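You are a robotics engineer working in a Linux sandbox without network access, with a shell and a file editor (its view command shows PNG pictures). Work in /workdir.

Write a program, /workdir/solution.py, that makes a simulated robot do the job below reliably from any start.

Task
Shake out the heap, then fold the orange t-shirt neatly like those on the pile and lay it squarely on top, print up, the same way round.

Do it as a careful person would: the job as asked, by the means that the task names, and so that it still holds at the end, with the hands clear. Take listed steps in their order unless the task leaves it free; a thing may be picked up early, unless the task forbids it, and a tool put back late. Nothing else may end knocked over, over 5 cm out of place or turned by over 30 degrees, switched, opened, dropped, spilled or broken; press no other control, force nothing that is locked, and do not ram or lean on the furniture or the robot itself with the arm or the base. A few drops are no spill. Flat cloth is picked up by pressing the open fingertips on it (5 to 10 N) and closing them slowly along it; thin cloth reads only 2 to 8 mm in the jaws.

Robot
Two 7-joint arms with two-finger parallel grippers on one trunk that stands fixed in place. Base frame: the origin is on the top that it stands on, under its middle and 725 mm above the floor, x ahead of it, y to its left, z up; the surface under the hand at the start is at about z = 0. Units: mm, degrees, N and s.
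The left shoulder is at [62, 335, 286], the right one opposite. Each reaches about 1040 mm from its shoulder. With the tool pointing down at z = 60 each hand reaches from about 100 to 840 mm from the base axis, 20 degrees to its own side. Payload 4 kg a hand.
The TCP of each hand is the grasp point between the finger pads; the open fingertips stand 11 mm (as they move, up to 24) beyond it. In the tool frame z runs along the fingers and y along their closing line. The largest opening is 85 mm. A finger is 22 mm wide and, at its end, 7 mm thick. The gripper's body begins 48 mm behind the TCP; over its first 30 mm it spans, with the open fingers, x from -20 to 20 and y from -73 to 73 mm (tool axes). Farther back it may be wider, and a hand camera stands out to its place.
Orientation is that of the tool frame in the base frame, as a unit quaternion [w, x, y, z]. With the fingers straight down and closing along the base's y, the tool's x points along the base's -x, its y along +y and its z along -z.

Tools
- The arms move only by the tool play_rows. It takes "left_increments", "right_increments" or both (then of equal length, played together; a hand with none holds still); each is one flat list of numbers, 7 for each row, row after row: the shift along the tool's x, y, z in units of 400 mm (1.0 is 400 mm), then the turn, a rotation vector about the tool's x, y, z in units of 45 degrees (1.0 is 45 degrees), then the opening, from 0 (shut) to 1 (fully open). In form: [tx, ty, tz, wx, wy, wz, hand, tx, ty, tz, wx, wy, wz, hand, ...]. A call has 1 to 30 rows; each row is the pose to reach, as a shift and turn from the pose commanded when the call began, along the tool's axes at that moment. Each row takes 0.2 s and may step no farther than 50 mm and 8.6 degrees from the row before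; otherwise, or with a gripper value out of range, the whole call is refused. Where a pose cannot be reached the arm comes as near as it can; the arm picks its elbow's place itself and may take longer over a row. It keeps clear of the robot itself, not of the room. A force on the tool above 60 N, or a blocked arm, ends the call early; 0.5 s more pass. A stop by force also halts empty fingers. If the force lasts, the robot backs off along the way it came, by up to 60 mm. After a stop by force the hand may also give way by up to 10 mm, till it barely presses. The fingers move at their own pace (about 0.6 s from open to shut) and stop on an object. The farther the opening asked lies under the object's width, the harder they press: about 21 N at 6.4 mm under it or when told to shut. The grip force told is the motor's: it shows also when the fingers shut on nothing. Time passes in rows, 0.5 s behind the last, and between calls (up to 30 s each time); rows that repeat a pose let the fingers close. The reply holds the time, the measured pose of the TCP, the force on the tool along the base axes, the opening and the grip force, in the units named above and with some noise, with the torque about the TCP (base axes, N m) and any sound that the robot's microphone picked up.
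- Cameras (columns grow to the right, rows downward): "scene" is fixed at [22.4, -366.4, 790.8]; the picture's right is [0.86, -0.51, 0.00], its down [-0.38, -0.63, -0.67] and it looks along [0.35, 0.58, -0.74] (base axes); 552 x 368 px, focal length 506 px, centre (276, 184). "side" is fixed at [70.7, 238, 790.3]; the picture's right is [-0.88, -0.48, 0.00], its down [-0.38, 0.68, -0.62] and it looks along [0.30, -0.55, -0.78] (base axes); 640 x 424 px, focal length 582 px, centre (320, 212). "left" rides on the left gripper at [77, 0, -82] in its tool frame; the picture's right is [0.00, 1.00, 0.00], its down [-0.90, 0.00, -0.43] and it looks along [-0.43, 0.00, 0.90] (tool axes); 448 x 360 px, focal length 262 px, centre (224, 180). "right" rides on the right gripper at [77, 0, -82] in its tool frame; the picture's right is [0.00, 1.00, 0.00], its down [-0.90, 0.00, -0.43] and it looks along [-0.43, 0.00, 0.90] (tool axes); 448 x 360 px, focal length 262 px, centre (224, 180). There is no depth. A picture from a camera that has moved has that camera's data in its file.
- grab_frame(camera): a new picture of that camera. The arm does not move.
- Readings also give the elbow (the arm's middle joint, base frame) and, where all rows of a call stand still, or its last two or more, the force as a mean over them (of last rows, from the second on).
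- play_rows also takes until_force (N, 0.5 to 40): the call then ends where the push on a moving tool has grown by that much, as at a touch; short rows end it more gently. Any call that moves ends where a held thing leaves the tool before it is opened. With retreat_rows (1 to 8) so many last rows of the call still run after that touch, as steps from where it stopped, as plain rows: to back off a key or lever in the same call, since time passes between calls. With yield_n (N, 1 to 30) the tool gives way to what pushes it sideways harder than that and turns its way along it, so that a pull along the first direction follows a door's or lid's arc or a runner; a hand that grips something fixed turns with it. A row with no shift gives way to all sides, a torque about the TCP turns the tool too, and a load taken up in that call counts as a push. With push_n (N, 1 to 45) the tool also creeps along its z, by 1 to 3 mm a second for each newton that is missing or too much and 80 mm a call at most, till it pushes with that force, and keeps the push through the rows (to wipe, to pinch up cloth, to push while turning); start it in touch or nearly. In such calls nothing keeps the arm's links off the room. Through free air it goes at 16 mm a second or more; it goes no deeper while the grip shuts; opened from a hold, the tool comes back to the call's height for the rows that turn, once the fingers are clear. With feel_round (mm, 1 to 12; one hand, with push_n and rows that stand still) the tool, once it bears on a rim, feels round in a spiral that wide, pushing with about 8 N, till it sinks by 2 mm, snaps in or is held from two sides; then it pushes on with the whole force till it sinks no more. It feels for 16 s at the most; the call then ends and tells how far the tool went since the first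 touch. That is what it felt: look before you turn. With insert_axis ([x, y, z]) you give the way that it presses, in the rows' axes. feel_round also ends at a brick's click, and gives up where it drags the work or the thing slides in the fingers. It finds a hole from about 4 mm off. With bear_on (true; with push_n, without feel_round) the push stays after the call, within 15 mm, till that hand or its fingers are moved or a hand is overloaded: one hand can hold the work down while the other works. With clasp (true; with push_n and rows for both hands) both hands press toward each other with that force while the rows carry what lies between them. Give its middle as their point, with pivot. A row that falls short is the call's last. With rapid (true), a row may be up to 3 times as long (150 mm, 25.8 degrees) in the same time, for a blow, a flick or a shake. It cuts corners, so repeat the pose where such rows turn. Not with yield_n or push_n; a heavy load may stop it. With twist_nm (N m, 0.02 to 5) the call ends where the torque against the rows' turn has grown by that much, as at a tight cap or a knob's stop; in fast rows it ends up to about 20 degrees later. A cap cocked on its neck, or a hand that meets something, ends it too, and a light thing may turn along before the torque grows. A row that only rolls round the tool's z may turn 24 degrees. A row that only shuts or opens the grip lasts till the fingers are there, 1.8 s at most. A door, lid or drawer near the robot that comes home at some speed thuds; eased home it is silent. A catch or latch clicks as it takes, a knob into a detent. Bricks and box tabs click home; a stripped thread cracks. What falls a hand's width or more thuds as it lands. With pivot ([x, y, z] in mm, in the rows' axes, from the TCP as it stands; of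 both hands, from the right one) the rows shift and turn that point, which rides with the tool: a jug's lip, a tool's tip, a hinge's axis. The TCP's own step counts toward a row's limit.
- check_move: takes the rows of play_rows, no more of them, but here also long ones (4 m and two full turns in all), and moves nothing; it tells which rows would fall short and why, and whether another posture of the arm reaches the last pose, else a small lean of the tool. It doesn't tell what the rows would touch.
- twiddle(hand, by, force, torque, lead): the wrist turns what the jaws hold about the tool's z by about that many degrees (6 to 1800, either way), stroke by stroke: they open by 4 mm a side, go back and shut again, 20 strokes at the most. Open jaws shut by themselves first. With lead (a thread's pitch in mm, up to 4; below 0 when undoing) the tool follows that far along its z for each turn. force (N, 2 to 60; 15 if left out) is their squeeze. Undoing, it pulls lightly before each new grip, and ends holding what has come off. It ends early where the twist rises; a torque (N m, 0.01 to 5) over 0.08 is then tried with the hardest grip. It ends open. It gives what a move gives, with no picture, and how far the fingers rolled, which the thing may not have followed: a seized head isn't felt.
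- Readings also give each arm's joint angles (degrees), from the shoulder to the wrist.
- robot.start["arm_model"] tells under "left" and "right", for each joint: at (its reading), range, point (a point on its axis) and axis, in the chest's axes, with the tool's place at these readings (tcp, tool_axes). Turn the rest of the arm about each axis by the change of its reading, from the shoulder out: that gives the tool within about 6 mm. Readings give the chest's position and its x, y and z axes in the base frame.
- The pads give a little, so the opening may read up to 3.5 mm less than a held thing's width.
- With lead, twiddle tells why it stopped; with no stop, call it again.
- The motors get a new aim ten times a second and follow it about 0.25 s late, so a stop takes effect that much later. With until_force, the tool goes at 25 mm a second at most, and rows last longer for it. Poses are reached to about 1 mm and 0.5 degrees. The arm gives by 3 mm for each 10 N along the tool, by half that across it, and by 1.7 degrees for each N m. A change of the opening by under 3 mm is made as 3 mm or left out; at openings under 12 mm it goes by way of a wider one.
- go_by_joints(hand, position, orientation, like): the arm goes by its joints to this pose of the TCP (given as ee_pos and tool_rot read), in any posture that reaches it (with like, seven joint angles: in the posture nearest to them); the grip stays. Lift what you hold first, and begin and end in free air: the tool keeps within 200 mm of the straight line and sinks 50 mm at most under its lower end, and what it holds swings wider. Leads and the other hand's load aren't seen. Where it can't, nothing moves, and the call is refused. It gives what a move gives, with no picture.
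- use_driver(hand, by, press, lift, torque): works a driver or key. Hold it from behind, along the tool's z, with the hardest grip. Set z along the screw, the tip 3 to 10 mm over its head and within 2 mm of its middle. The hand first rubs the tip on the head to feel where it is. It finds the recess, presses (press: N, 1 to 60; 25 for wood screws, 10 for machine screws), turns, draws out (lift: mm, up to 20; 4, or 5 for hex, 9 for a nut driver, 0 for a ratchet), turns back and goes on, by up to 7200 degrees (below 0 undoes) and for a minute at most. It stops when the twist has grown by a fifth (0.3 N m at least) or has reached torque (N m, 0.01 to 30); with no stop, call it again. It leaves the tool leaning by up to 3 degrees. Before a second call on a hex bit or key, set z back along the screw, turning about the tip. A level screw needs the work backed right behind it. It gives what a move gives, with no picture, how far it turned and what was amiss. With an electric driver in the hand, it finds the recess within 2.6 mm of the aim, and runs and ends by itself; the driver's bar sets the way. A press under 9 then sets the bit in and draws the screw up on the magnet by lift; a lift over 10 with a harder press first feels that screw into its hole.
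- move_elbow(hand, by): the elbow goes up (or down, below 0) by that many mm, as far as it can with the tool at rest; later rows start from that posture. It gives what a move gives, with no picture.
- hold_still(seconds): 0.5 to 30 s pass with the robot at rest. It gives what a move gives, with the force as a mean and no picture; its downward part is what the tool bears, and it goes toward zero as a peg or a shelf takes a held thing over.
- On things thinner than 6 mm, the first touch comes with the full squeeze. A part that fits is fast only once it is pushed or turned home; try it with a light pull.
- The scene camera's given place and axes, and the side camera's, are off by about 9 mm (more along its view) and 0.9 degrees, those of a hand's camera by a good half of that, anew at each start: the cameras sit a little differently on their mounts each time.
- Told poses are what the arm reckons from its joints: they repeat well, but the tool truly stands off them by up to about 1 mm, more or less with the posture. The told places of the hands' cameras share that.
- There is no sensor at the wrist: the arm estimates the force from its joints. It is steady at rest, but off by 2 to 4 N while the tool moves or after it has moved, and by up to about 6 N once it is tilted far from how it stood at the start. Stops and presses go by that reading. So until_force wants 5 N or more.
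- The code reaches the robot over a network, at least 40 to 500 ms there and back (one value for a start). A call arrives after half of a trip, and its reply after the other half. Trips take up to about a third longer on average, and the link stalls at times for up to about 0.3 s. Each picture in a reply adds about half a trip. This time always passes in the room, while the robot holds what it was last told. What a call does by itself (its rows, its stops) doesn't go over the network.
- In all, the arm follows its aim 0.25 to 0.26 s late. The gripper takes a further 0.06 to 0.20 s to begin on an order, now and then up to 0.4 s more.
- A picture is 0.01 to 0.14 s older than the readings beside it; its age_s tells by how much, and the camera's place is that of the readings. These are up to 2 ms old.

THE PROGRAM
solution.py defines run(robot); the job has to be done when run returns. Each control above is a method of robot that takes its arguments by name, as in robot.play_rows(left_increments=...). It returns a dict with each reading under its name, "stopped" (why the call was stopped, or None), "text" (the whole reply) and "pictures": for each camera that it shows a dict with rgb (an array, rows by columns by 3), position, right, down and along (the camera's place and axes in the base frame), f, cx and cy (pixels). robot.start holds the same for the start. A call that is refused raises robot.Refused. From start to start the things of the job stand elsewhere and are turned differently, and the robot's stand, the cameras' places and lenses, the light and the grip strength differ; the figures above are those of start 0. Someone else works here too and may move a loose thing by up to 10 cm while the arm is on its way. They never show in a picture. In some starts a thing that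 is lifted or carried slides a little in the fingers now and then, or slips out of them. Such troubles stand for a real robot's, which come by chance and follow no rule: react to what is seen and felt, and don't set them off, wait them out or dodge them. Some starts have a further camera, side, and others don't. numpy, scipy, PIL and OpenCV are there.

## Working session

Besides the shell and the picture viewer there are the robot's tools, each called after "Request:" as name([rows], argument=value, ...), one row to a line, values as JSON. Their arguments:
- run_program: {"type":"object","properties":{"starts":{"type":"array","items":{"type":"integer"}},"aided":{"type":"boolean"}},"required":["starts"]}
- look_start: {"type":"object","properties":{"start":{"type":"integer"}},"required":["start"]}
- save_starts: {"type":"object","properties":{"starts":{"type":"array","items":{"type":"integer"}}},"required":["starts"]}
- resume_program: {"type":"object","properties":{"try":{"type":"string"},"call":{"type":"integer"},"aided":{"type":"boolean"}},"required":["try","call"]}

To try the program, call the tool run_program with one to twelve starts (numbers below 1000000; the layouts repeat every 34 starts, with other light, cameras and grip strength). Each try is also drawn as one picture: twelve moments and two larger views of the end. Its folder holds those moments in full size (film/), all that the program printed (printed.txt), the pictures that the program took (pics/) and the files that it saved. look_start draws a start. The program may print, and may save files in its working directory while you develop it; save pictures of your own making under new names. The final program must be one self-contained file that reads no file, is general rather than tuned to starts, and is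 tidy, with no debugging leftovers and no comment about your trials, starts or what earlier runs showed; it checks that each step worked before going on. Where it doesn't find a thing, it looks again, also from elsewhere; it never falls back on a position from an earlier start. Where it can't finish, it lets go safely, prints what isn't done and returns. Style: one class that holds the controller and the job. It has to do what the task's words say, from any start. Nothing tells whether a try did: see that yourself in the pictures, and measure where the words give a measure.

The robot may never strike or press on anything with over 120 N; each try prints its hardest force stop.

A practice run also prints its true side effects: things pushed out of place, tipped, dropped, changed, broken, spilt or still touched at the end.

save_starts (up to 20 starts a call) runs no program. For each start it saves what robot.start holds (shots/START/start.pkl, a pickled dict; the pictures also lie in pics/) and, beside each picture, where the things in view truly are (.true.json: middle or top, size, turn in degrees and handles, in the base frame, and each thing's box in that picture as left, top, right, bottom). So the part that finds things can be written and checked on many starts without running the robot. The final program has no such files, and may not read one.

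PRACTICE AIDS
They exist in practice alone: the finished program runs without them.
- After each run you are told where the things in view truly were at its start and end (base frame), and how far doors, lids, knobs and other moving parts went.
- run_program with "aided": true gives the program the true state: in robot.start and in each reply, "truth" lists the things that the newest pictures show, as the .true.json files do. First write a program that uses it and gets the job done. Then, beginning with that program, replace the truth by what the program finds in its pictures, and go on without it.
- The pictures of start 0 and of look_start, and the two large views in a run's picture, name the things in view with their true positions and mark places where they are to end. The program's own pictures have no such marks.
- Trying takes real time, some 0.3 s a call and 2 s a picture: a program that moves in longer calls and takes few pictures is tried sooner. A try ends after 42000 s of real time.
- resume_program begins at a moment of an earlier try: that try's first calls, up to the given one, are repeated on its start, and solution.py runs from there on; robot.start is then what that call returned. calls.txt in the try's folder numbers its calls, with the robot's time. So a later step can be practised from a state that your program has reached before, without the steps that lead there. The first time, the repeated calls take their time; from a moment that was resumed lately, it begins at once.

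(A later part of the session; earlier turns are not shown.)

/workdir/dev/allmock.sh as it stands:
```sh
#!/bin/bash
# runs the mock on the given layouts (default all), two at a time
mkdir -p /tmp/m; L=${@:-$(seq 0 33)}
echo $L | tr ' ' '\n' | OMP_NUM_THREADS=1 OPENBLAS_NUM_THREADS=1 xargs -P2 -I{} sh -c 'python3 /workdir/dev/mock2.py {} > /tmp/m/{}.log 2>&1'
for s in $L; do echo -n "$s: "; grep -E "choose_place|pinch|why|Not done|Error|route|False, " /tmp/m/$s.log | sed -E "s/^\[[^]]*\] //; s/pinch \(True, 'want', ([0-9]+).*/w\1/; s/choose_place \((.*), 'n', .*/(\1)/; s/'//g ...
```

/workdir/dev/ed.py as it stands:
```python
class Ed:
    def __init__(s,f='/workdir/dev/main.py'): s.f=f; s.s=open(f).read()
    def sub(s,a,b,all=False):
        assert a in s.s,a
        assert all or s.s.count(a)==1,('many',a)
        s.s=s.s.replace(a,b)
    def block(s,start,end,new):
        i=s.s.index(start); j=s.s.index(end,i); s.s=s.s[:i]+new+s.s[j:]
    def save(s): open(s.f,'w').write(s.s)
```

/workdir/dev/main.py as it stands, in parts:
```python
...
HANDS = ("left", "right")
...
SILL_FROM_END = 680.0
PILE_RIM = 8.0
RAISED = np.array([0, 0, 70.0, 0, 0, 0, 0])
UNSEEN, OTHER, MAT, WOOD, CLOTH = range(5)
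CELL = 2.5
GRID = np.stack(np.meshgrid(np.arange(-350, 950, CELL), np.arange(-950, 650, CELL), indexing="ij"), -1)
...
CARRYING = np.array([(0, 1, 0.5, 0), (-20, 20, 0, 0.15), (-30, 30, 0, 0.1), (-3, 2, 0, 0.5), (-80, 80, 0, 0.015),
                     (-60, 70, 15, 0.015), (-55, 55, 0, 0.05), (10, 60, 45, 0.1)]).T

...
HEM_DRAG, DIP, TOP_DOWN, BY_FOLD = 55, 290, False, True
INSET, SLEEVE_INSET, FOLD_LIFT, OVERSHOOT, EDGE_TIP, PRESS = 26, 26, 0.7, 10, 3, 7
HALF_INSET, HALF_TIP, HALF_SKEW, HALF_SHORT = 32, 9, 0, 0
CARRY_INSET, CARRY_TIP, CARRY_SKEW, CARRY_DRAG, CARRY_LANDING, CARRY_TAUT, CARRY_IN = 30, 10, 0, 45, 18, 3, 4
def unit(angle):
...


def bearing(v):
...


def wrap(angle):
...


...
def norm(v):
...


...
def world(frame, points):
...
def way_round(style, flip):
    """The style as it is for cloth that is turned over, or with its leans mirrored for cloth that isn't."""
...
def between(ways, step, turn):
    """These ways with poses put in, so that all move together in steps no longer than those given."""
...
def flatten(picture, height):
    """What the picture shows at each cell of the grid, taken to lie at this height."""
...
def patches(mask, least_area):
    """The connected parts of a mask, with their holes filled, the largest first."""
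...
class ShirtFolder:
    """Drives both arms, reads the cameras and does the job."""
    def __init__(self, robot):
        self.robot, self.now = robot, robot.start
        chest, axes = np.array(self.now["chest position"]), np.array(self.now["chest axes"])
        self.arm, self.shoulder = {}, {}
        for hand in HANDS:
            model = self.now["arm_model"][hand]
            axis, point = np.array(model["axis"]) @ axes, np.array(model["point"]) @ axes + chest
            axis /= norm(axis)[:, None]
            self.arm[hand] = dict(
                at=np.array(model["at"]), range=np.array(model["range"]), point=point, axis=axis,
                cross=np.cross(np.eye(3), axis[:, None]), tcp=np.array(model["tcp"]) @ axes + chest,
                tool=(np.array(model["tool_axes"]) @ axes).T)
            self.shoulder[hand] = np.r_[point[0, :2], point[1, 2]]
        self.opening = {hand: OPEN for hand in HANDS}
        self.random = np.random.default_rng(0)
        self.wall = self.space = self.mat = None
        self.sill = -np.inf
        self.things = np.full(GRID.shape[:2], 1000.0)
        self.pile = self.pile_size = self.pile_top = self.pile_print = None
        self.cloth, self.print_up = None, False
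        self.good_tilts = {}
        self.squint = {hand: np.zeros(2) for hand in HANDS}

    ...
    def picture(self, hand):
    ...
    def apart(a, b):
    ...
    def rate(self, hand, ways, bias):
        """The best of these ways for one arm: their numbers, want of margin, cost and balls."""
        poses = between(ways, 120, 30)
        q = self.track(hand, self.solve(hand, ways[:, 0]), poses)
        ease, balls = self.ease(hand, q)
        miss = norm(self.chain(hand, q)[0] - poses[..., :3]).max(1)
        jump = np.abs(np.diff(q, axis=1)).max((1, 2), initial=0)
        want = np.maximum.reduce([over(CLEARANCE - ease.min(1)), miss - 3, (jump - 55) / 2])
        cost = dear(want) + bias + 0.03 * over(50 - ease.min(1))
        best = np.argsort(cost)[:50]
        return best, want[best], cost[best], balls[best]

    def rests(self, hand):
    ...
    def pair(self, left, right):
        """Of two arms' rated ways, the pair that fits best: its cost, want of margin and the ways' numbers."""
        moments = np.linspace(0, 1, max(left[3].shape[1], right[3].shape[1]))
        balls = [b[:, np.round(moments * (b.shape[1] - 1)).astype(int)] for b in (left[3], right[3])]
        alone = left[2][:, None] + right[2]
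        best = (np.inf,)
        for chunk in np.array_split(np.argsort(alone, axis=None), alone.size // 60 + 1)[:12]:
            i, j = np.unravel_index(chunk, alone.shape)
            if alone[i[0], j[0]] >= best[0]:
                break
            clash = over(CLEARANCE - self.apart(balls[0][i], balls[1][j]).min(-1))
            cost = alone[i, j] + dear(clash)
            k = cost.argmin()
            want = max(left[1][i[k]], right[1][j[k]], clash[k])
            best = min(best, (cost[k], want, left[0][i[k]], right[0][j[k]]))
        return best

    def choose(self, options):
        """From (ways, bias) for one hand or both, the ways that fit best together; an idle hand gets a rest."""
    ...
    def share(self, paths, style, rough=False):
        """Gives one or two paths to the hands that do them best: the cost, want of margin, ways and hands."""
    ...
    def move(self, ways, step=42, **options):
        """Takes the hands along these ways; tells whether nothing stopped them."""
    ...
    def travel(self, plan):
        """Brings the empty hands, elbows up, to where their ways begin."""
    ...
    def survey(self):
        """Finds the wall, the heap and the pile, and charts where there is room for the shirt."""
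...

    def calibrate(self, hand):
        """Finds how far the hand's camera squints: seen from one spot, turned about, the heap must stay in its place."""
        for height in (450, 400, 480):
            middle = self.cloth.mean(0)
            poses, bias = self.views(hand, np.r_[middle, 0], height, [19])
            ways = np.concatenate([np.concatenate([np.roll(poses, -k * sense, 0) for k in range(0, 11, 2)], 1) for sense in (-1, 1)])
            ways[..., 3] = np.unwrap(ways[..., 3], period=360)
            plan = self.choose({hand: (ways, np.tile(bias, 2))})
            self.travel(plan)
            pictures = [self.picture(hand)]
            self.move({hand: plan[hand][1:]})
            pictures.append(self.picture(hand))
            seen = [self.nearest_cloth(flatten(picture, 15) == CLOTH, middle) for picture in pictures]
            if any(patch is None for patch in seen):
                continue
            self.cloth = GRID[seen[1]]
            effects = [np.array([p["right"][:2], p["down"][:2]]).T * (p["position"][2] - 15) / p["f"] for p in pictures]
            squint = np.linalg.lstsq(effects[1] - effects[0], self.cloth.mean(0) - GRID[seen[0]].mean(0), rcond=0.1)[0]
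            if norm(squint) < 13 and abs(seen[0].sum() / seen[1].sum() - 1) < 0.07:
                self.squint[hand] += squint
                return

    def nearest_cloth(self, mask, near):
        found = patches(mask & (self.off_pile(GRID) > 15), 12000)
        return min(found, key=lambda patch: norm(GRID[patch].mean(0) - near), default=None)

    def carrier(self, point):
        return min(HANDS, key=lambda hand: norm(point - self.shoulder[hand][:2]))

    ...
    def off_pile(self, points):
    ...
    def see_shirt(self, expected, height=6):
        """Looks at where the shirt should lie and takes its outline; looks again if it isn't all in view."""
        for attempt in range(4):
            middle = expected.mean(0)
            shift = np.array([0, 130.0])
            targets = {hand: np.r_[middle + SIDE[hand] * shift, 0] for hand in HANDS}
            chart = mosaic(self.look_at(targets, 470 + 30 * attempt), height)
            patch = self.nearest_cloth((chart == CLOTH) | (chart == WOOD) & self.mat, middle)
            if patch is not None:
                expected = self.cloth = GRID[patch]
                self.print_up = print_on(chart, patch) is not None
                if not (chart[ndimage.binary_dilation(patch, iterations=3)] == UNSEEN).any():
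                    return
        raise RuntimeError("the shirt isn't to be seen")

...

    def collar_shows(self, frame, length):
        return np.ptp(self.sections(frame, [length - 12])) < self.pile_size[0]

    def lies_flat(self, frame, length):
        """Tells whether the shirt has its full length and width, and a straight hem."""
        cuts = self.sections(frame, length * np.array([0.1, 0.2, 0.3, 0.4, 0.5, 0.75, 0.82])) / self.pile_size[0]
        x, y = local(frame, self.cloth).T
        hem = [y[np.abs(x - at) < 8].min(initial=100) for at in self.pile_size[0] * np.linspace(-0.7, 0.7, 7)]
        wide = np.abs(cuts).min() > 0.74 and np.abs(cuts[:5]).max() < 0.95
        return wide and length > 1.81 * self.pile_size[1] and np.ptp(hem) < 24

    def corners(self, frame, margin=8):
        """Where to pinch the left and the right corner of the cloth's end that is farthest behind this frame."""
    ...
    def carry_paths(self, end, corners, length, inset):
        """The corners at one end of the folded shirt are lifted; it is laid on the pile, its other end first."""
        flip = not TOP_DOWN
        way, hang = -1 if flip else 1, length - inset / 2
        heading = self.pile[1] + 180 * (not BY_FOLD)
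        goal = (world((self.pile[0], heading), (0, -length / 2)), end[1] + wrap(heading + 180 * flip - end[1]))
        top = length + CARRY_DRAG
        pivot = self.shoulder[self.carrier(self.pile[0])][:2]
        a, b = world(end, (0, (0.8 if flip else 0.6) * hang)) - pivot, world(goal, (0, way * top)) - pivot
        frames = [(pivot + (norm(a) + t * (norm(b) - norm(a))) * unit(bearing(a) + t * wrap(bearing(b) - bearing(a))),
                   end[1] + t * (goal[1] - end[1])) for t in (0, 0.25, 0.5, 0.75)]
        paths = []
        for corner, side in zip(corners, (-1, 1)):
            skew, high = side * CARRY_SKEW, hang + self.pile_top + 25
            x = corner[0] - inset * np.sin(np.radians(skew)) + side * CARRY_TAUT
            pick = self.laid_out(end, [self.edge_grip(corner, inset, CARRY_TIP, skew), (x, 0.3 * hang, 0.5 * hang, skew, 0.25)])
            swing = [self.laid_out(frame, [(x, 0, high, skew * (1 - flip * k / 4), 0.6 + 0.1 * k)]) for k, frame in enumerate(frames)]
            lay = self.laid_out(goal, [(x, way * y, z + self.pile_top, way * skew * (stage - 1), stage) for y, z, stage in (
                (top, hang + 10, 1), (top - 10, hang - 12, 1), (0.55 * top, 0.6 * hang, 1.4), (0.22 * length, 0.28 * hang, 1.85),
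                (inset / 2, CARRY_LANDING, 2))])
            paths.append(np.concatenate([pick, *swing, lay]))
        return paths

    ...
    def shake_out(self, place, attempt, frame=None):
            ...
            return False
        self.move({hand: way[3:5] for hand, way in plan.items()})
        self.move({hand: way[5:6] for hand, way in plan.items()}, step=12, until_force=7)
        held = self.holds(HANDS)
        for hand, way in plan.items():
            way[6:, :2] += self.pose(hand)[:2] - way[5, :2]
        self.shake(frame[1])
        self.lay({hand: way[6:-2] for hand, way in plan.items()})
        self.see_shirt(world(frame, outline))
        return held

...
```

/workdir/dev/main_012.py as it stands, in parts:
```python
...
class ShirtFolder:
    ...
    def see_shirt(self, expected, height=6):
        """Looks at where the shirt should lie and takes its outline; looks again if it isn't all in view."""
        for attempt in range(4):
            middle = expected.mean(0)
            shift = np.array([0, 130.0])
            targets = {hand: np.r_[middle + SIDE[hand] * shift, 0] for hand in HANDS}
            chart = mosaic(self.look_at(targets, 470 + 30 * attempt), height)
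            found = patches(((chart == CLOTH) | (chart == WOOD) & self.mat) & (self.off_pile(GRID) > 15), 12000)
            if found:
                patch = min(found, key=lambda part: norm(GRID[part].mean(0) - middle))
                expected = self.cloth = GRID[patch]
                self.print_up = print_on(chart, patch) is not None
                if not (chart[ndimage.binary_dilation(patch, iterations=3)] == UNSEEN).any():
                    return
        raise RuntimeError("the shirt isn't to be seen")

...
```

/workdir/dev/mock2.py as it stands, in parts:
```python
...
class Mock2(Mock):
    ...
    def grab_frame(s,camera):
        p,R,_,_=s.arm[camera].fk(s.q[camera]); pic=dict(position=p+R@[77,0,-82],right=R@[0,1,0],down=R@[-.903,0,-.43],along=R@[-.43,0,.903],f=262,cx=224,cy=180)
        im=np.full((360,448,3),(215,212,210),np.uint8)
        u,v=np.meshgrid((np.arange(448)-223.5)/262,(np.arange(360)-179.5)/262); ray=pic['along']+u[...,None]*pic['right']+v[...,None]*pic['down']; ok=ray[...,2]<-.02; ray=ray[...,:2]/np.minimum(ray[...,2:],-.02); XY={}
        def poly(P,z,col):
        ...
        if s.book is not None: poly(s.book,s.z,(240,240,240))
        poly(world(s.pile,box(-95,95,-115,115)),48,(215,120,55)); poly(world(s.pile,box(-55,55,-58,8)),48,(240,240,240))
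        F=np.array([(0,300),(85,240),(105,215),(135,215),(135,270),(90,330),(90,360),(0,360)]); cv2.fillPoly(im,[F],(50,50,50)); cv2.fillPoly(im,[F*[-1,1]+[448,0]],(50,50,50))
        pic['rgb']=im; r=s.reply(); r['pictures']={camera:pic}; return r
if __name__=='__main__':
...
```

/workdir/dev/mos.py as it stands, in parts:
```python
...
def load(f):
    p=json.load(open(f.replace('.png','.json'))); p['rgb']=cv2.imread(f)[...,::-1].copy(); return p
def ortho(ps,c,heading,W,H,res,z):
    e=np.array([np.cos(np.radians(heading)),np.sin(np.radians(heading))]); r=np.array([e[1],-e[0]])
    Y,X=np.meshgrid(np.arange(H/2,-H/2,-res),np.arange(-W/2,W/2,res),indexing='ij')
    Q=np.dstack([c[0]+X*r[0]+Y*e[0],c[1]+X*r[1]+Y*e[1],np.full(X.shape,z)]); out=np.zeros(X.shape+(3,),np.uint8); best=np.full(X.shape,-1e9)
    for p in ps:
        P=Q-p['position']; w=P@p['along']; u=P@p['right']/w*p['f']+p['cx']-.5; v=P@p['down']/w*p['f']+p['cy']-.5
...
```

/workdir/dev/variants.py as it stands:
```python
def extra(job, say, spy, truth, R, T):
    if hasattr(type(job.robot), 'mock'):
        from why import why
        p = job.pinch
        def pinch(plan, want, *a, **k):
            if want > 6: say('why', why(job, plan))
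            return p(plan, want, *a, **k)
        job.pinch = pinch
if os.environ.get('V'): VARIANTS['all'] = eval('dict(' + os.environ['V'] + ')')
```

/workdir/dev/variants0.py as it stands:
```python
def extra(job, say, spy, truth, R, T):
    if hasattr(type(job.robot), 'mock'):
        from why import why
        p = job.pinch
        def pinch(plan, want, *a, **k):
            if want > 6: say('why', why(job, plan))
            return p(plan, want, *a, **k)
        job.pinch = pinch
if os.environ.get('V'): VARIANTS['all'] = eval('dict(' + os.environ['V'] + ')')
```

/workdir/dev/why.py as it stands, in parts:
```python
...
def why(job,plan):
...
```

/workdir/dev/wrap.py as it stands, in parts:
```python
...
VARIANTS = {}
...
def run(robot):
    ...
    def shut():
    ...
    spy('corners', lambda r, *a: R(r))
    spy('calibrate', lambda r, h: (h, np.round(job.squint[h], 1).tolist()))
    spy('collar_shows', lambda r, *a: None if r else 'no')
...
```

```bash
cd /workdir; pkill -f mock2; for s in 26 4 8 0; do echo "== $s"; grep -E "choose_place|pinch|why|Not done|Error|end" /tmp/m/$s.log | cut -c1-170; done
```

```text
== 26
[  70  38.5] choose_place ([276, -99], 259, 'room', -2, [1212, 0, 2, 31, 17], 'n', 0)
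[  71  47.2] choose_place ([400, -45], 240, 'room', 51, [0, 0], 'n', 0)
[  73  60.3] pinch (True, 'want', 0, None, {'l': ([342, -28], 'l0p0', 20), 'r': ([592, -36], 'l1p0', 16)}, 0)
[  77  88.5] pinch (True, 'want', 0, None, {'r': ([592, 8], 'l-3p1', 19), 'l': ([350, 148], 'l-3p1', 22)}, 0)
[  78 118.2] choose_place ([400, -45], 240, 'room', 51, [0, 0], 'n', 0)
[  81 129.2] pinch (True, 'want', 0, None, {'l': ([52, -49], 'l18p0', 19), 'r': ([502, -134], 'l1p0', 20)}, 0)
[  88 151.4] choose_place ([250, 0], 165, 'room', 41, [0, 0], 'n', 0)
[  91 167.3] pinch (True, 'want', 0, None, {'r': ([203, -203], 'l-3p15', 18), 'l': ([473, -164], 'l-3p0', 19)}, 0)
[  92 192.2] choose_place ([400, -45], 240, 'room', 51, [0, 0], 'n', 0)
[  95 202.6] pinch (True, 'want', 0, None, {'l': ([409, 208], 'l10p0', 19), 'r': ([203, -202], 'l18p1', 2)}, 0)
[  96 222.4] choose_place ([400, -45], 240, 'room', 51, [1, 0], 'n', 0)
[  99 239.8] pinch (True, 'want', 0, None, {'l': ([207, 38], 'l-1p0', 20), 'r': ([317, -217], 'l7p0', 18)}, 0)
Not done: the shirt isn't neatly on the pile, because the shirt isn't to be seen
[ 100 262.9] end  None
== 4
[  21  46.6] choose_place ([250, -30], 165, 'room', 47, [0, 0, 0, 1, 0], 'n', 0)
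[  22  52.1] choose_place ([400, -45], 135, 'room', 72, [0, 1], 'n', 0)
[  28  63.9] pinch (True, 'want', 4, None, {'l': ([355, -112], 'l-4p0', 33), 'r': ([592, -198], 'l-7p1', 25)}, 0)
[  33 106.1] pinch (True, 'want', 0, None, {'r': ([402, -243], 'l-3p2', 17), 'l': ([599, -45], 'l-3p1', 20)}, 0)
[  34 132.3] choose_place ([400, -45], 135, 'room', 72, [0, 0], 'n', 0)
[  38 144.5] pinch (True, 'want', 0, None, {'l': ([315, 186], 'l-0p0', 29), 'r': ([196, -250], 'l17p0', 14)}, 0)
[  56 164.7] choose_place ([415, 30], 45, 'room', 55, [1, 1], 'n', 0)
[  59 177.8] pinch (True, 'want', 0, None, {'l': ([150, 51], 'l-3p1', 18), 'r': ([168, -221], 'l-3p24', 21)}, 0)
[  66 200.7] choose_place ([400, -15], 60, 'room', 45, [0, 1], 'n', 0)
[  69 216.5] pinch (True, 'want', 0, None, {'l': ([150, 51], 'l-3p1', 20), 'r': ([168, -221], 'l-3p24', 20)}, 0)
[  70 239.6] choose_place ([400, -45], 135, 'room', 72, [0, 0], 'n', 0)
[  73 247.8] pinch (True, 'want', 0, None, {'l': ([395, 31], 'l1p0', 31), 'r': ([513, -271], 'l1p0', 13)}, 0)
Not done: the shirt isn't neatly on the pile, because the shirt isn't to be seen
[  74 274.9] end  None
== 8
[  57  33.5] choose_place ([149, -157], 242, 'room', -47, [3640, 0, 2, 0, 8], 'n', 0)
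[ 171  41.8] choose_place ([286, -80], 196, 'room', 49, [0, 11], 'n', 0)
[ 173  55.7] pinch (True, 'want', 0, None, {'l': ([261, -46], 'l4p0', 9), 'r': ([478, -162], 'l0p0', 23)}, 0)
[ 182  73.1] why r:joint5@7/13=10
[ 183  83.9] pinch (True, 'want', 12, None, {'r': ([463, -175], 'l-3p7', 19), 'l': ([382, 94], 'l-3p5', 20)}, 0)
[ 367 111.7] choose_place ([308, -78], 150, 'room', 21, [55, 2], 'n', 0)
[ 374 111.7] why l:wall5@6/11=2 l:sill5@9/11=3 l:foot2@2/11=2 l:joint3@8/11=4 l:wrist0@8/11=16 l:miss6
[ 375 123.6] pinch (True, 'want', 20, None, {'l': ([-52, -45], 'l35p2', 11), 'r': ([352, -260], 'l-0p0', 30)}, 0)
== 0
[  62  35.1] choose_place ([167, -143], 255, 'room', -34, [1690, 0, 2, 0, 0], 'n', 0)
[  63  43.5] choose_place ([265, 0], 165, 'room', 49, [0, 0], 'n', 0)
[  66  59.1] pinch (True, 'want', 0, None, {'l': ([195, 30], 'l10p0', 19), 'r': ([442, -10], 'l-1p0', 29)}, 0)
[  69  96.1] pinch (True, 'want', 0, None, {'r': ([364, -170], 'l-3p1', 17), 'l': ([438, 100], 'l-3p0', 18)}, 0)
[ 164 122.7] choose_place ([291, 22], 152, 'room', 48, [18, 1], 'n', 0)
[ 169 122.7] why l:wall5@6/11=12 l:sill5@8/11=14 l:foot2@2/11=12 l:joint3@8/11=12
[ 169 134.4] pinch (True, 'want', 10, None, {'l': ([-52, -80], 'l35p2', 13), 'r': ([388, -197], 'l-0p0', 17)}, 0)
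[ 218 155.6] choose_place ([232, 105], 141, 'room', 5, [1, 1], 'n', 0)
[ 221 173.2] pinch (True, 'want', 0, None, {'l': ([87, -245], 'l-3p35', 21), 'r': ([359, -225], 'l-3p14', 20)}, 0)
[ 268 201.8] choose_place ([221, 114], 139, 'room', 5, [1, 0], 'n', 0)
[ 270 215.7] pinch (True, 'want', 0, None, {'l': ([89, -243], 'l-3p35', 29), 'r': ([361, -225], 'l-3p12', 21)}, 0)
[ 274 246.4] choose_place ([235, 0], 180, 'room', 50, [0, 1], 'n', 0)
[ 276 256.9] pinch (True, 'want', 0, None, {'l': ([100, 3], 'l1p0', 32), 'r': ([411, 112], 'l-1p0', 34)}, 0)
Not done: the shirt isn't neatly on the pile, because the shirt isn't to be seen
[ 276 282.2] end  None
```

```bash
cd /workdir; grep -h study_pile runs/012_start*/log.txt | cut -c13-70 | head -16; cat dev/why.py; cat > dev/tc.py <<'E'
import sys,os,time; sys.path.insert(0,'/workdir/dev')
from mock2 import *
import main as M
from why import why
if os.environ.get('V'): vars(M).update(eval('dict('+os.environ['V']+')'))
for st in map(int,sys.argv[1:]):
    j=M.ShirtFolder(Mock2(st)); j.survey(); j.pile_size=np.array([191,231.])
    for c,h in (((280,-40),170),((280,-80),200),((300,-120),235)):
        end=(np.array(c,float),h+180*(M.BY_FOLD==M.TOP_DOWN)); paths=j.carry_paths(end,np.array([(-84,0),(84,0.)]),231,30)
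        r=[round(j.share(paths,M.way_round(M.CARRYING,not M.TOP_DOWN),True)[1]) for _ in range(3)]
        _,want,plan,hands=j.share(paths,M.way_round(M.CARRYING,not M.TOP_DOWN))
        print(st,j.pile[0].round(),round(j.pile[1]),h,r,round(want),hands[0],why(j,plan),flush=True)
E
export OMP_NUM_THREADS=1 OPENBLAS_NUM_THREADS=1; timeout 500 python3 dev/tc.py 26 8 4
```

```text
 study_pile ([[390, -365], 49], [189, 225], 43, 'T', ([397
 study_pile ([[399, -359], 49], [188, 225], 44, 'T', ([397
 study_pile ([[450, -483], 58], [188, 224], 32, 'T', ([453
 study_pile ([[454, -526], 69], [188, 227], 27, 'T', ([451
 study_pile ([[451, -525], 69], [186, 222], 34, 'T', ([451
 study_pile ([[359, -445], 59], [188, 225], 34, 'T', ([359
 study_pile ([[362, -430], 58], [186, 222], 37, 'T', ([359
 study_pile ([[376, -445], 68], [188, 224], 51, 'T', ([381
 study_pile ([[438, -431], 65], [190, 228], 45, 'T', ([434
 study_pile ([[438, -431], 65], [191, 230], 43, 'T', ([434
 study_pile ([[401, -455], 19], [187, 224], 38, 'T', ([409
 study_pile ([[404, -406], 29], [199, 248], 41, 'T', ([391
 study_pile ([[401, -406], 29], [197, 231], 45, 'T', ([392
 study_pile ([[450, -536], 15], [188, 226], 40, 'T', ([458
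 study_pile ([[450, -539], 16], [190, 226], 39, 'T', ([458
 study_pile ([[552, -541], 45], [185, 225], 41, 'T', ([550
import sys; sys.path.insert(0,'/workdir/dev')
from main import *
import main, mock2
def parts(job,hand,q):
    balls=job.balls(hand,q); x,y,z=np.moveaxis(balls,-1,0); along,wall=np.moveaxis(-local(job.wall,balls[...,:2]),-1,0)
    P={'wall':wall-RADII,'sill':np.sqrt(over(wall-62)**2+over(np.abs(z-185)-20)**2+over(job.sill-along)**2)-RADII,
       'foot':np.sqrt(over(np.abs(x+25)-65)**2+y**2+over(z-100)**2)-32-RADII,'mast':np.hypot(np.hypot(x+.3*over(z-110),y),over(z-900))-22-RADII}
    for side,s in job.shoulder.items():
        g=np.hypot(norm(balls[...,:2]-s[:2]),over(z-s[2]))-55-RADII
        if side==hand: g[...,11:]=999
        P['base'+side[0]]=g
    P['table']=z+15-RADII; P['things']=np.hypot(lookup(job.things,balls[...,:2]),over(z-45))+15-RADII; P['table'][...,0]=P['things'][...,0]=999
    low,high=job.arm[hand]['range'].T; P['joint']=np.minimum(q-low,high-q)*[3,3,3,7,3,4,3]; P['stretch']=2*(q[...,3:4]-12); P['wrist']=14+np.abs(q[...,5:6])
    return P
def why(job,plan):
    out=[]; B={}
    for h,w in plan.items():
        poses=between(w,120,30); q=job.track(h,job.solve(h,w[0]),poses); B[h]=job.balls(h,q)
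        for k,v in parts(job,h,q).items():
            if v.min()<21:
                i,j=np.unravel_index(v.argmin(),v.shape); out.append(f'{h[0]}:{k}{j}@{norm(w[:,:3]-poses[i,:3]).argmin()}/{len(w)}={v.min():.0f}')
        m=norm(job.chain(h,q)[0]-poses[:,:3]).max(); jp=np.abs(np.diff(q,axis=0)).max(initial=0)
        if m>4: out.append(f'{h[0]}:miss{m:.0f}')
        if jp>57: out.append(f'{h[0]}:jump{jp:.0f}')
    t=np.linspace(0,1,max(len(b) for b in B.values())); a=job.apart(*[b[np.round(t*(len(b)-1)).astype(int)] for b in B.values()])
    if a.min()<21: out.append(f'apart@{t[a.argmin()]:.1f}={a.min():.0f}')
    return ' '.join(out)
26 [ 360. -436.] 58 170 [152, 145, 111] 122 right l:baser6@14/15=-72 l:stretch0@11/15=1 l:wrist0@7/15=17 l:miss129 l:jump60 apart@0.8=-20
26 [ 360. -436.] 58 200 [128, 185, 178] 126 right l:mast13@10/15=-65 l:baser5@12/15=-46 l:joint3@6/15=-27 l:wrist0@10/15=15 l:miss129 l:jump60 r:miss7 apart@0.9=-11
26 [ 360. -436.] 58 235 [116, 212, 63] 60 right l:mast14@13/15=21 l:baser9@11/15=-38 l:joint3@14/15=-22 l:stretch0@14/15=-26 l:miss5 r:miss25 apart@0.8=-14
8 [ 381. -507.] 57 170 [173, 189, 257] 125 right l:wall10@5/15=-51 l:mast13@10/15=10 l:baser9@11/15=13 l:joint4@13/15=-103 l:wrist0@9/15=20 l:miss128 r:joint3@3/15=15 r:miss47 apart@0.1=4
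8 [ 381. -507.] 57 200 [175, 201, 221] 154 right l:joint4@14/15=-105 l:miss157 r:joint3@3/15=20 r:miss13
8 [ 381. -507.] 57 235 [186, 245, 175] 145 right l:baser7@12/15=-13 l:joint3@11/15=-76 l:stretch0@11/15=-42 l:miss148 l:jump60 r:joint5@14/15=-8 r:wrist0@7/15=16 r:miss15 apart@1.0=-15
4 [ 458. -535.] 15 170 [7, 2, 2] 0 right 
4 [ 458. -535.] 15 200 [18, 4, 2] 1 right 
4 [ 458. -535.] 15 235 [0, 0, 2] 0 right 
```

```bash
cd /workdir; python3 - <<'E'
import sys; sys.path.insert(0,'dev')
from ed import Ed
e=Ed()
e.sub("(-60, 70, 15, 0.015), (-55, 55, 0, 0.05), (10, 60, 45, 0.1)]","(-70, 70, 10, 0.015), (-55, 55, 0, 0.05), (-45, 55, 25, 0.06)]")
e.sub("length > 1.81 * self.pile_size[1]","length > 1.82 * self.pile_size[1]")
e.sub("PILE_RIM = 8.0","PILE_RIM = np.array([9.0, 12.0])")
e.sub("length > 1.82 *","length > 1.79 *")
e.save()
e=Ed('/workdir/dev/mock2.py')
e.sub("box(-95,95,-115,115)","box(-89,89,-108,108)")
e.save()
E
export OMP_NUM_THREADS=1 OPENBLAS_NUM_THREADS=1; timeout 500 python3 dev/tc.py 26 8 0 > /tmp/t0.txt &  timeout 500 python3 dev/tc.py 9 5 13; wait; cat /tmp/t0.txt
```

```text
9 [ 325. -566.] 24 170 [0, 0, 2] 0 right 
9 [ 325. -566.] 24 200 [0, 0, 0] 0 right 
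9 [ 325. -566.] 24 235 [0, 1, 0] 0 right 
5 [ 222. -163.] 358 170 [1, 1, 1] 0 right 
5 [ 222. -163.] 358 200 [0, 0, 0] 0 right 
5 [ 222. -163.] 358 235 [0, 0, 0] 0 right 
13 [ 204. -618.] 359 170 [42, 10, 0] 0 right 
13 [ 204. -618.] 359 200 [0, 0, 0] 0 right 
13 [ 204. -618.] 359 235 [1, 1, 1] 0 right 
26 [ 359. -436.] 58 170 [40, 0, 0] 0 right apart@0.6=19
26 [ 359. -436.] 58 200 [0, 0, 0] 0 right 
26 [ 359. -436.] 58 235 [0, 1, 0] 0 right 
8 [ 382. -508.] 57 170 [4, 1, 1] 0 right 
8 [ 382. -508.] 57 200 [1, 1, 1] 0 right 
8 [ 382. -508.] 57 235 [0, 0, 0] 0 right 
0 [ 345. -415.] 61 170 [3, 0, 0] 6 right apart@0.5=-23
0 [ 345. -415.] 61 200 [0, 0, 0] 0 right 
0 [ 345. -415.] 61 235 [0, 0, 0] 0 right 
```

```bash
cd /workdir; python3 - <<'E'
import sys; sys.path.insert(0,'dev')
from ed import Ed
e=Ed()
e.sub('''        poses = between(ways, 120, 30)
        q = self.track''','''        count = ways.shape[1]
        timed = between(np.dstack([ways, np.tile(np.arange(count), (len(ways), 1))]), 120, 30)
        poses = timed[..., :7]
        q = self.track''')
e.sub('''        return best, want[best], cost[best], balls[best]
''','''        moments = np.arange(0, count - 0.9, 0.5)
        shares = np.array([np.interp(moments, timed[0, :, 7], one) for one in np.eye(poses.shape[1])])
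        return best, want[best], cost[best], np.einsum("wpbx,pm->wmbx", balls[best], shares, optimize=True)
''')
e.sub('''        moments = np.linspace(0, 1, max(left[3].shape[1], right[3].shape[1]))
        balls = [b[:, np.round(moments * (b.shape[1] - 1)).astype(int)] for b in (left[3], right[3])]
''','')
e.sub("self.apart(balls[0][i], balls[1][j])","self.apart(left[3][i], right[3][j])")
e.save()
e=Ed('/workdir/dev/why.py')
e.sub("    t=np.linspace(0,1,max(len(b) for b in B.values())); a=job.apart(*[b[np.round(t*(len(b)-1)).astype(int)] for b in B.values()])","    a=job.apart(*[job.rate(h,w[None],np.zeros(1))[3][0] for h,w in plan.items()]); t=np.arange(len(a))/2")
e.save()
E
cat dev/main.py dev/wrap.py > solution.py; timeout 570 dev/allmock.sh 26 4 8 0
```

```text
26: ([265,0],163,room,45,[0,0,0,0,0]) ([400,-45],150,room,56,[0,0]) w0 w0 w0 w0 w0 w0 [  19 230.6]
4: ([310,-60],165,room,63,[0,11,0,0,0]) ([400,-45],135,room,85,[1,0]) w0 w0 R[r,l,r],24 w0 w0 why l:wall10@0/11=14 l:mast13@8/11=15 l:stretch0@0/11=14 l:wrist0@8/11=16 l:miss11 w8 w0 [  23 249.5]
8: ([203,-71],168,room,19,[0,1,1,0,1]) ([295,-75],195,room,56,[1,1]) w0 w0 R[r,l,r],22 w0 R[r,l,r],22 w0 w0 w0 [  60 241.3]
0: ([189,-16],166,room,-12,[1,0,0,0,0]) R[r,l,r],37 ([280,15],165,room,46,[1,0]) w0 w0 R[l,r,l],22 w0 R[l,r,r],24 w0 w0 w0 [  45 248.6]
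```

```bash
cd /workdir; python3 - <<'E'
import sys; sys.path.insert(0,'dev')
from ed import Ed
e=Ed()
e.sub("way, hang = -1 if flip else 1, length - inset / 2","way, hang = -1 if flip else 1, length - corners[:, 1].mean() - inset / 2")
e.sub("(0.55 * top, 0.6 * hang, 1.4), (0.22 * length, 0.28 * hang, 1.85),\n                (inset / 2, CARRY_LANDING, 2))])","(top - 0.45 * (top - last), 0.6 * hang, 1.4),\n                (last + 0.17 * hang, 0.28 * hang, 1.85), (last, CARRY_LANDING, 2))])")
e.sub("            x = corner[0] - inset * np.sin(np.radians(skew)) + side * CARRY_TAUT\n","            x, last = corner[0] - inset * np.sin(np.radians(skew)) + side * CARRY_TAUT, corner[1] + inset / 2\n")
e.save()
e=Ed('/workdir/dev/mos.py')
e.sub("[...,::-1].copy(); return p","""[...,::-1].copy()
    d=os.path.dirname(os.path.dirname(f))
    if os.path.exists(d+'/squints.pkl'):
        import pickle; S=pickle.load(open(d+'/squints.pkl','rb')); fs=[g for g in sorted(glob.glob(d+'/pics/*_left.png')+glob.glob(d+'/pics/*_right.png')) if not os.path.basename(g).startswith('000')]
        if f in fs and fs.index(f)<len(S): p['cx']+=S[fs.index(f)][0]; p['cy']+=S[fs.index(f)][1]
    return p""")
e.save()
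E
cp dev/variants0.py dev/variants.py; cat >> dev/variants.py <<'E'
OP = dict(BY_FOLD=False, CARRY_SKEW=35, CARRY_TIP=17, CARRY_INSET=38, CARRY_DRAG=15, CARRY_IN=0)
VARIANTS.update({
 4: dict(OP, CARRY_TAUT=12),
 6: dict(OP, CARRY_TAUT=18, CARRY_SKEW=45),
 12: dict(),
 17: dict(CARRY_TIP=16, CARRY_INSET=38, HALF_SHORT=10),
 27: dict(CARRY_TIP=4, CARRY_INSET=26, CARRY_DRAG=70),
 33: dict(CARRY_SKEW=30, CARRY_TAUT=10, CARRY_DRAG=25),
 31: dict(HALF_TIP=5, HALF_INSET=28, CARRY_IN=14, FOLD_LIFT=0.9),
 8: dict(OVERSHOOT=16, CARRY_LANDING=10, HALF_TIP=12),
 13: dict(INSET=22, SLEEVE_INSET=22, EDGE_TIP=0),
 26: dict(TOP_DOWN=True, HALF_TIP=7, HALF_INSET=36),
 30: dict(TOP_DOWN=True, HALF_TIP=10, HALF_INSET=34, CARRY_TIP=14, CARRY_INSET=36, CARRY_DRAG=25),
 10: dict(DIP=330, HEM_DRAG=40, FOLD_LIFT=0.55),
})
E
cat dev/main.py dev/wrap.py > solution.py; cp dev/main.py dev/main_013.py; timeout 570 dev/allmock.sh 4 6 13 30 10 33
```

```text
4: 4 {BY_FOLD: False,CARRY_SKEW: 35,CARRY_TIP: 17,CARRY_INSET: 38,CARRY_DRAG: 15,CARRY_IN: 0,CARRY_TAUT: 12} ([310,-120],210,room,76,[0,1,0,0,0]) ([400,-45],150,room,94,[1,0]) w0 w0 w0 w0 w0 w0 [  27 236.7]
6: 6 {BY_FOLD: False,CARRY_SKEW: 45,CARRY_TIP: 17,CARRY_INSET: 38,CARRY_DRAG: 15,CARRY_IN: 0,CARRY_TAUT: 18} ([280,-180],239,room,53,[2,0,0,0,0]) ([400,-45],135,room,88,[0,0]) w0 w0 w0 ([400,-45],165,room,78,[0,0]) w0 ([325,-60],165,room,46,[2,0]) R[l,l,r],22 w0 R[r,l,r],18 w0 Not done: the shirt isnt neatly on the pile,because the shirt isnt to be seen [  66 279.9]
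13: Not done: the shirt isnt neatly on the pile,because the arms find no clear way [   2  28.6]
30: ([265,-2],162,room,30,[2,0,0,1,0]) ([400,-30],240,room,45,[0,1]) w0 w0 w0 ([400,-30],240,room,45,[0,1]) w0 ([325,45],60,room,46,[0,0]) w0 ([355,-45],255,room,45,[0,0]) R[r,l,r],24 w0 Not done: the shirt isnt neatly on the pile,because the shirt isnt to be seen [  62 253.2]
10: ([220,11],195,room,28,[0,0,1,0,1]) ([325,30],210,room,44,[0,0]) R[l,r,r],23 w0 w0 w0 w0 R[l,r,l],19 w0 R[l,r,r],26 w0 [  41 248.4]
33: ([250,15],166,room,43,[0,0,0,0,0]) ([400,-15],240,room,46,[0,0]) w0 w0 w0 w0 w0 w0 [  20 229.5]
```

```bash
cd /workdir; cut -c1-170 /tmp/m/13.log; grep -E "align|flat|collar|find_hem|study" /tmp/m/6.log /tmp/m/30.log | cut -c1-120 | head -20
```

```text
[   0   0.0] 13 {'INSET': 22, 'SLEEVE_INSET': 22, 'EDGE_TIP': 0}
[   0   3.0] swing ('left', True, 0)
[   0   6.0] swing ('right', True, 0)
[   0  11.7] swing ('left', True, 0)
[   0  14.7] swing ('right', True, 0)
[   1  16.0] study_pile ([[204, -618], 359], [191, 232], 49, 'T', False)
[   1  16.0] survey ('wall', 742, -1)
[   1  22.7] swing ('left', True, 0)
Not done: the shirt isn't neatly on the pile, because the arms find no clear way
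[   2  28.6] end  None
/tmp/m/6.log:[   1  32.5] study_pile ([[550, -542], 44], [189, 231], 48, 'T', False)
/tmp/m/6.log:[  26  94.4] find_hem [[[496, -138], 136], 161]
/tmp/m/6.log:[  26  94.4] align [[[494, -140], 134], 274]
/tmp/m/6.log:[  29 132.1] find_hem [[[435, 80], 240], 163]
/tmp/m/6.log:[  29 132.1] align [[[434, 80], 240], 429]
/tmp/m/6.log:[  29 132.1] collar_shows no
/tmp/m/6.log:[  32 161.3] find_hem [[[296, -317], 76], 158]
/tmp/m/6.log:[  32 161.3] align [[[289, -314], 71], 437]
/tmp/m/6.log:[  32 161.3] lies_flat False
/tmp/m/6.log:[  37 197.2] find_hem [[[293, -318], 74], 158]
/tmp/m/6.log:[  37 197.2] align [[[286, -315], 69], 436]
/tmp/m/6.log:[  63 245.3] find_hem [[[460, 84], 250], 135]
/tmp/m/6.log:[  63 245.3] align [[[443, 104], 263], 268]
/tmp/m/30.log:[   1  11.0] study_pile ([[433, -431], 64], [192, 231], 48, 'T', False)
/tmp/m/30.log:[  30  72.6] find_hem [[[467, 85], 240], 161]
/tmp/m/30.log:[  30  72.6] align [[[466, 84], 240], 272]
/tmp/m/30.log:[  33 106.7] find_hem [[[554, -95], 162], 162]
/tmp/m/30.log:[  33 106.7] align [[[553, -95], 162], 432]
/tmp/m/30.log:[  33 106.7] collar_shows no
/tmp/m/30.log:[  36 132.3] find_hem [[[133, -48], 358], 158]
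```

```bash
cd /workdir; python3 - <<'E'
import sys; sys.path.insert(0,'dev')
from ed import Ed
e=Ed()
e.block("    def calibrate(self","    def nearest_cloth",'''    def calibrate(self, hand, middle):
        """Finds how far the hand's camera squints: seen from one spot, turned about, the cloth must keep its place."""
        toward = unit(bearing(self.shoulder[hand][:2] - middle))
        views = [self.views(hand, np.r_[middle + aside * toward, 0], 410, [19]) for aside in (40, 90, 140)]
        ways = np.concatenate([np.concatenate([np.roll(poses, k * sense, 0) for k in range(0, 11, 2)], 1)
                               for poses, _ in views for sense in (-1, 1)])
        ways[..., 3] = np.unwrap(ways[..., 3], period=360)
        plan = self.choose({hand: (ways, np.concatenate([np.tile(bias + k, 2) for k, (_, bias) in enumerate(views)]))})
        self.travel(plan)
        pictures = [self.picture(hand)]
        self.move({hand: plan[hand][1:]})
        pictures.append(self.picture(hand))
        near = norm(GRID - pictures[0]["position"][:2]) < 320
        first, second = (near * np.select([chart == CLOTH, chart == MAT], [1, -1]) for chart in (flatten(p, 8) for p in pictures))
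        shifts = np.array(list(product(range(-11, 12), repeat=2)))
        misfit = np.array([(np.roll(first, shift, (0, 1)) * second < 0).sum() for shift in shifts])
        shift = CELL * shifts[misfit <= misfit.min() + 0.04 * np.ptp(misfit)].mean(0)
        if misfit.min() < 0.25 * misfit.mean():
            effects = [np.array([p["right"][:2], p["down"][:2]]).T * 1.1 * p["position"][2] / p["f"] for p in pictures]
            self.squint[hand] += np.linalg.lstsq(effects[1] - effects[0], shift, rcond=0.1)[0]

''')
e.sub('''        for hand in HANDS:
            self.calibrate(hand)
        frame, length''','''        frame, length''')
e.sub('''        self.see_shirt(world(frame, outline))
''','''        for hand in HANDS:
            self.calibrate(hand, world(frame, outline).mean(0))
        self.see_shirt(world(frame, outline))
''')
e.sub('''            patch = self.nearest_cloth((chart == CLOTH) | (chart == WOOD) & self.mat, middle)
            if patch is not None:
''','''            found = patches(((chart == CLOTH) | (chart == WOOD) & self.mat) & (self.off_pile(GRID) > 15), 12000)
            if found:
                patch = min(found, key=lambda part: norm(GRID[part].mean(0) - middle))
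''')
e.block("    def nearest_cloth","    def carrier","")
e.sub("[length - 12])) < self.pile_size[0]","[length - 12])) < 1.15 * self.pile_size[0]")
e.sub("np.select([chart == CLOTH, chart == MAT], [1, -1])","np.select([chart == CLOTH, chart >= MAT], [1, -1])")
e.save()
e=Ed('/workdir/dev/wrap.py')
e.sub("lambda r, h: (h, np.round(job.squint","lambda r, h, m: (h, np.round(job.squint")
e.save()
e=Ed('/workdir/dev/mock2.py')
e.sub("pic['rgb']=im;","pic['rgb']=im; pic['cx']+=(4 if camera=='left' else -2); pic['cy']+=(-3 if camera=='left' else 5);")
e.save()
E
cat dev/main.py dev/wrap.py > solution.py; cp dev/main.py dev/main_013.py; timeout 570 dev/allmock.sh 6 13 30 0; grep calib /tmp/m/{6,13,30,0}.log
```

```text
6: 6 {BY_FOLD: False,CARRY_SKEW: 45,CARRY_TIP: 17,CARRY_INSET: 38,CARRY_DRAG: 15,CARRY_IN: 0,CARRY_TAUT: 18} ([310,-195],239,room,77,[0,0,2,1,0]) ([400,-45],135,room,93,[2,0]) w0 w0 w0 w0 w0 w0 R[l,r,l],16 [  37 247.3]
13: ([306,-75],572,room,88,[0,1,0,2,0]) ([400,-45],120,room,99,[0,2]) w0 w0 w0 w0 w3 w0 [  38 229.6]
30: ([247,-35],175,room,22,[0,0,0,2,0]) ([400,-30],240,room,54,[0,0]) w0 w0 w0 w0 w5 w0 [  44 223.3]
0: ([192,-21],164,room,-13,[0,0,0,0,1]) ([310,15],150,room,45,[1,0]) w0 w0 R[r,l,r],21 w0 w0 w0 w0 [  47 240.8]
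/tmp/m/6.log:[  26  75.3] calibrate ('left', [-3.4, 2.6])
/tmp/m/6.log:[  26  88.8] calibrate ('right', [1.6, -4.5])
/tmp/m/13.log:[  26  64.8] calibrate ('left', [-3.4, 2.6])
/tmp/m/13.log:[  26  75.8] calibrate ('right', [1.6, -4.4])
/tmp/m/30.log:[  32  50.7] calibrate ('left', [-3.5, 2.5])
/tmp/m/30.log:[  33  62.3] calibrate ('right', [1.5, -4.5])
/tmp/m/0.log:[  36  62.0] calibrate ('left', [-3.4, 2.6])
/tmp/m/0.log:[  36  73.7] calibrate ('right', [1.8, -4.6])
```

```bash
cd /workdir; sed -i 's/\.T \* 1\.1 \* p\["position"\]/.T * p["position"]/' dev/main.py; cat dev/main.py dev/wrap.py > solution.py; cp dev/main.py dev/main_013.py; grep -c '1\.1 \* p' solution.py
```

```text
0
```

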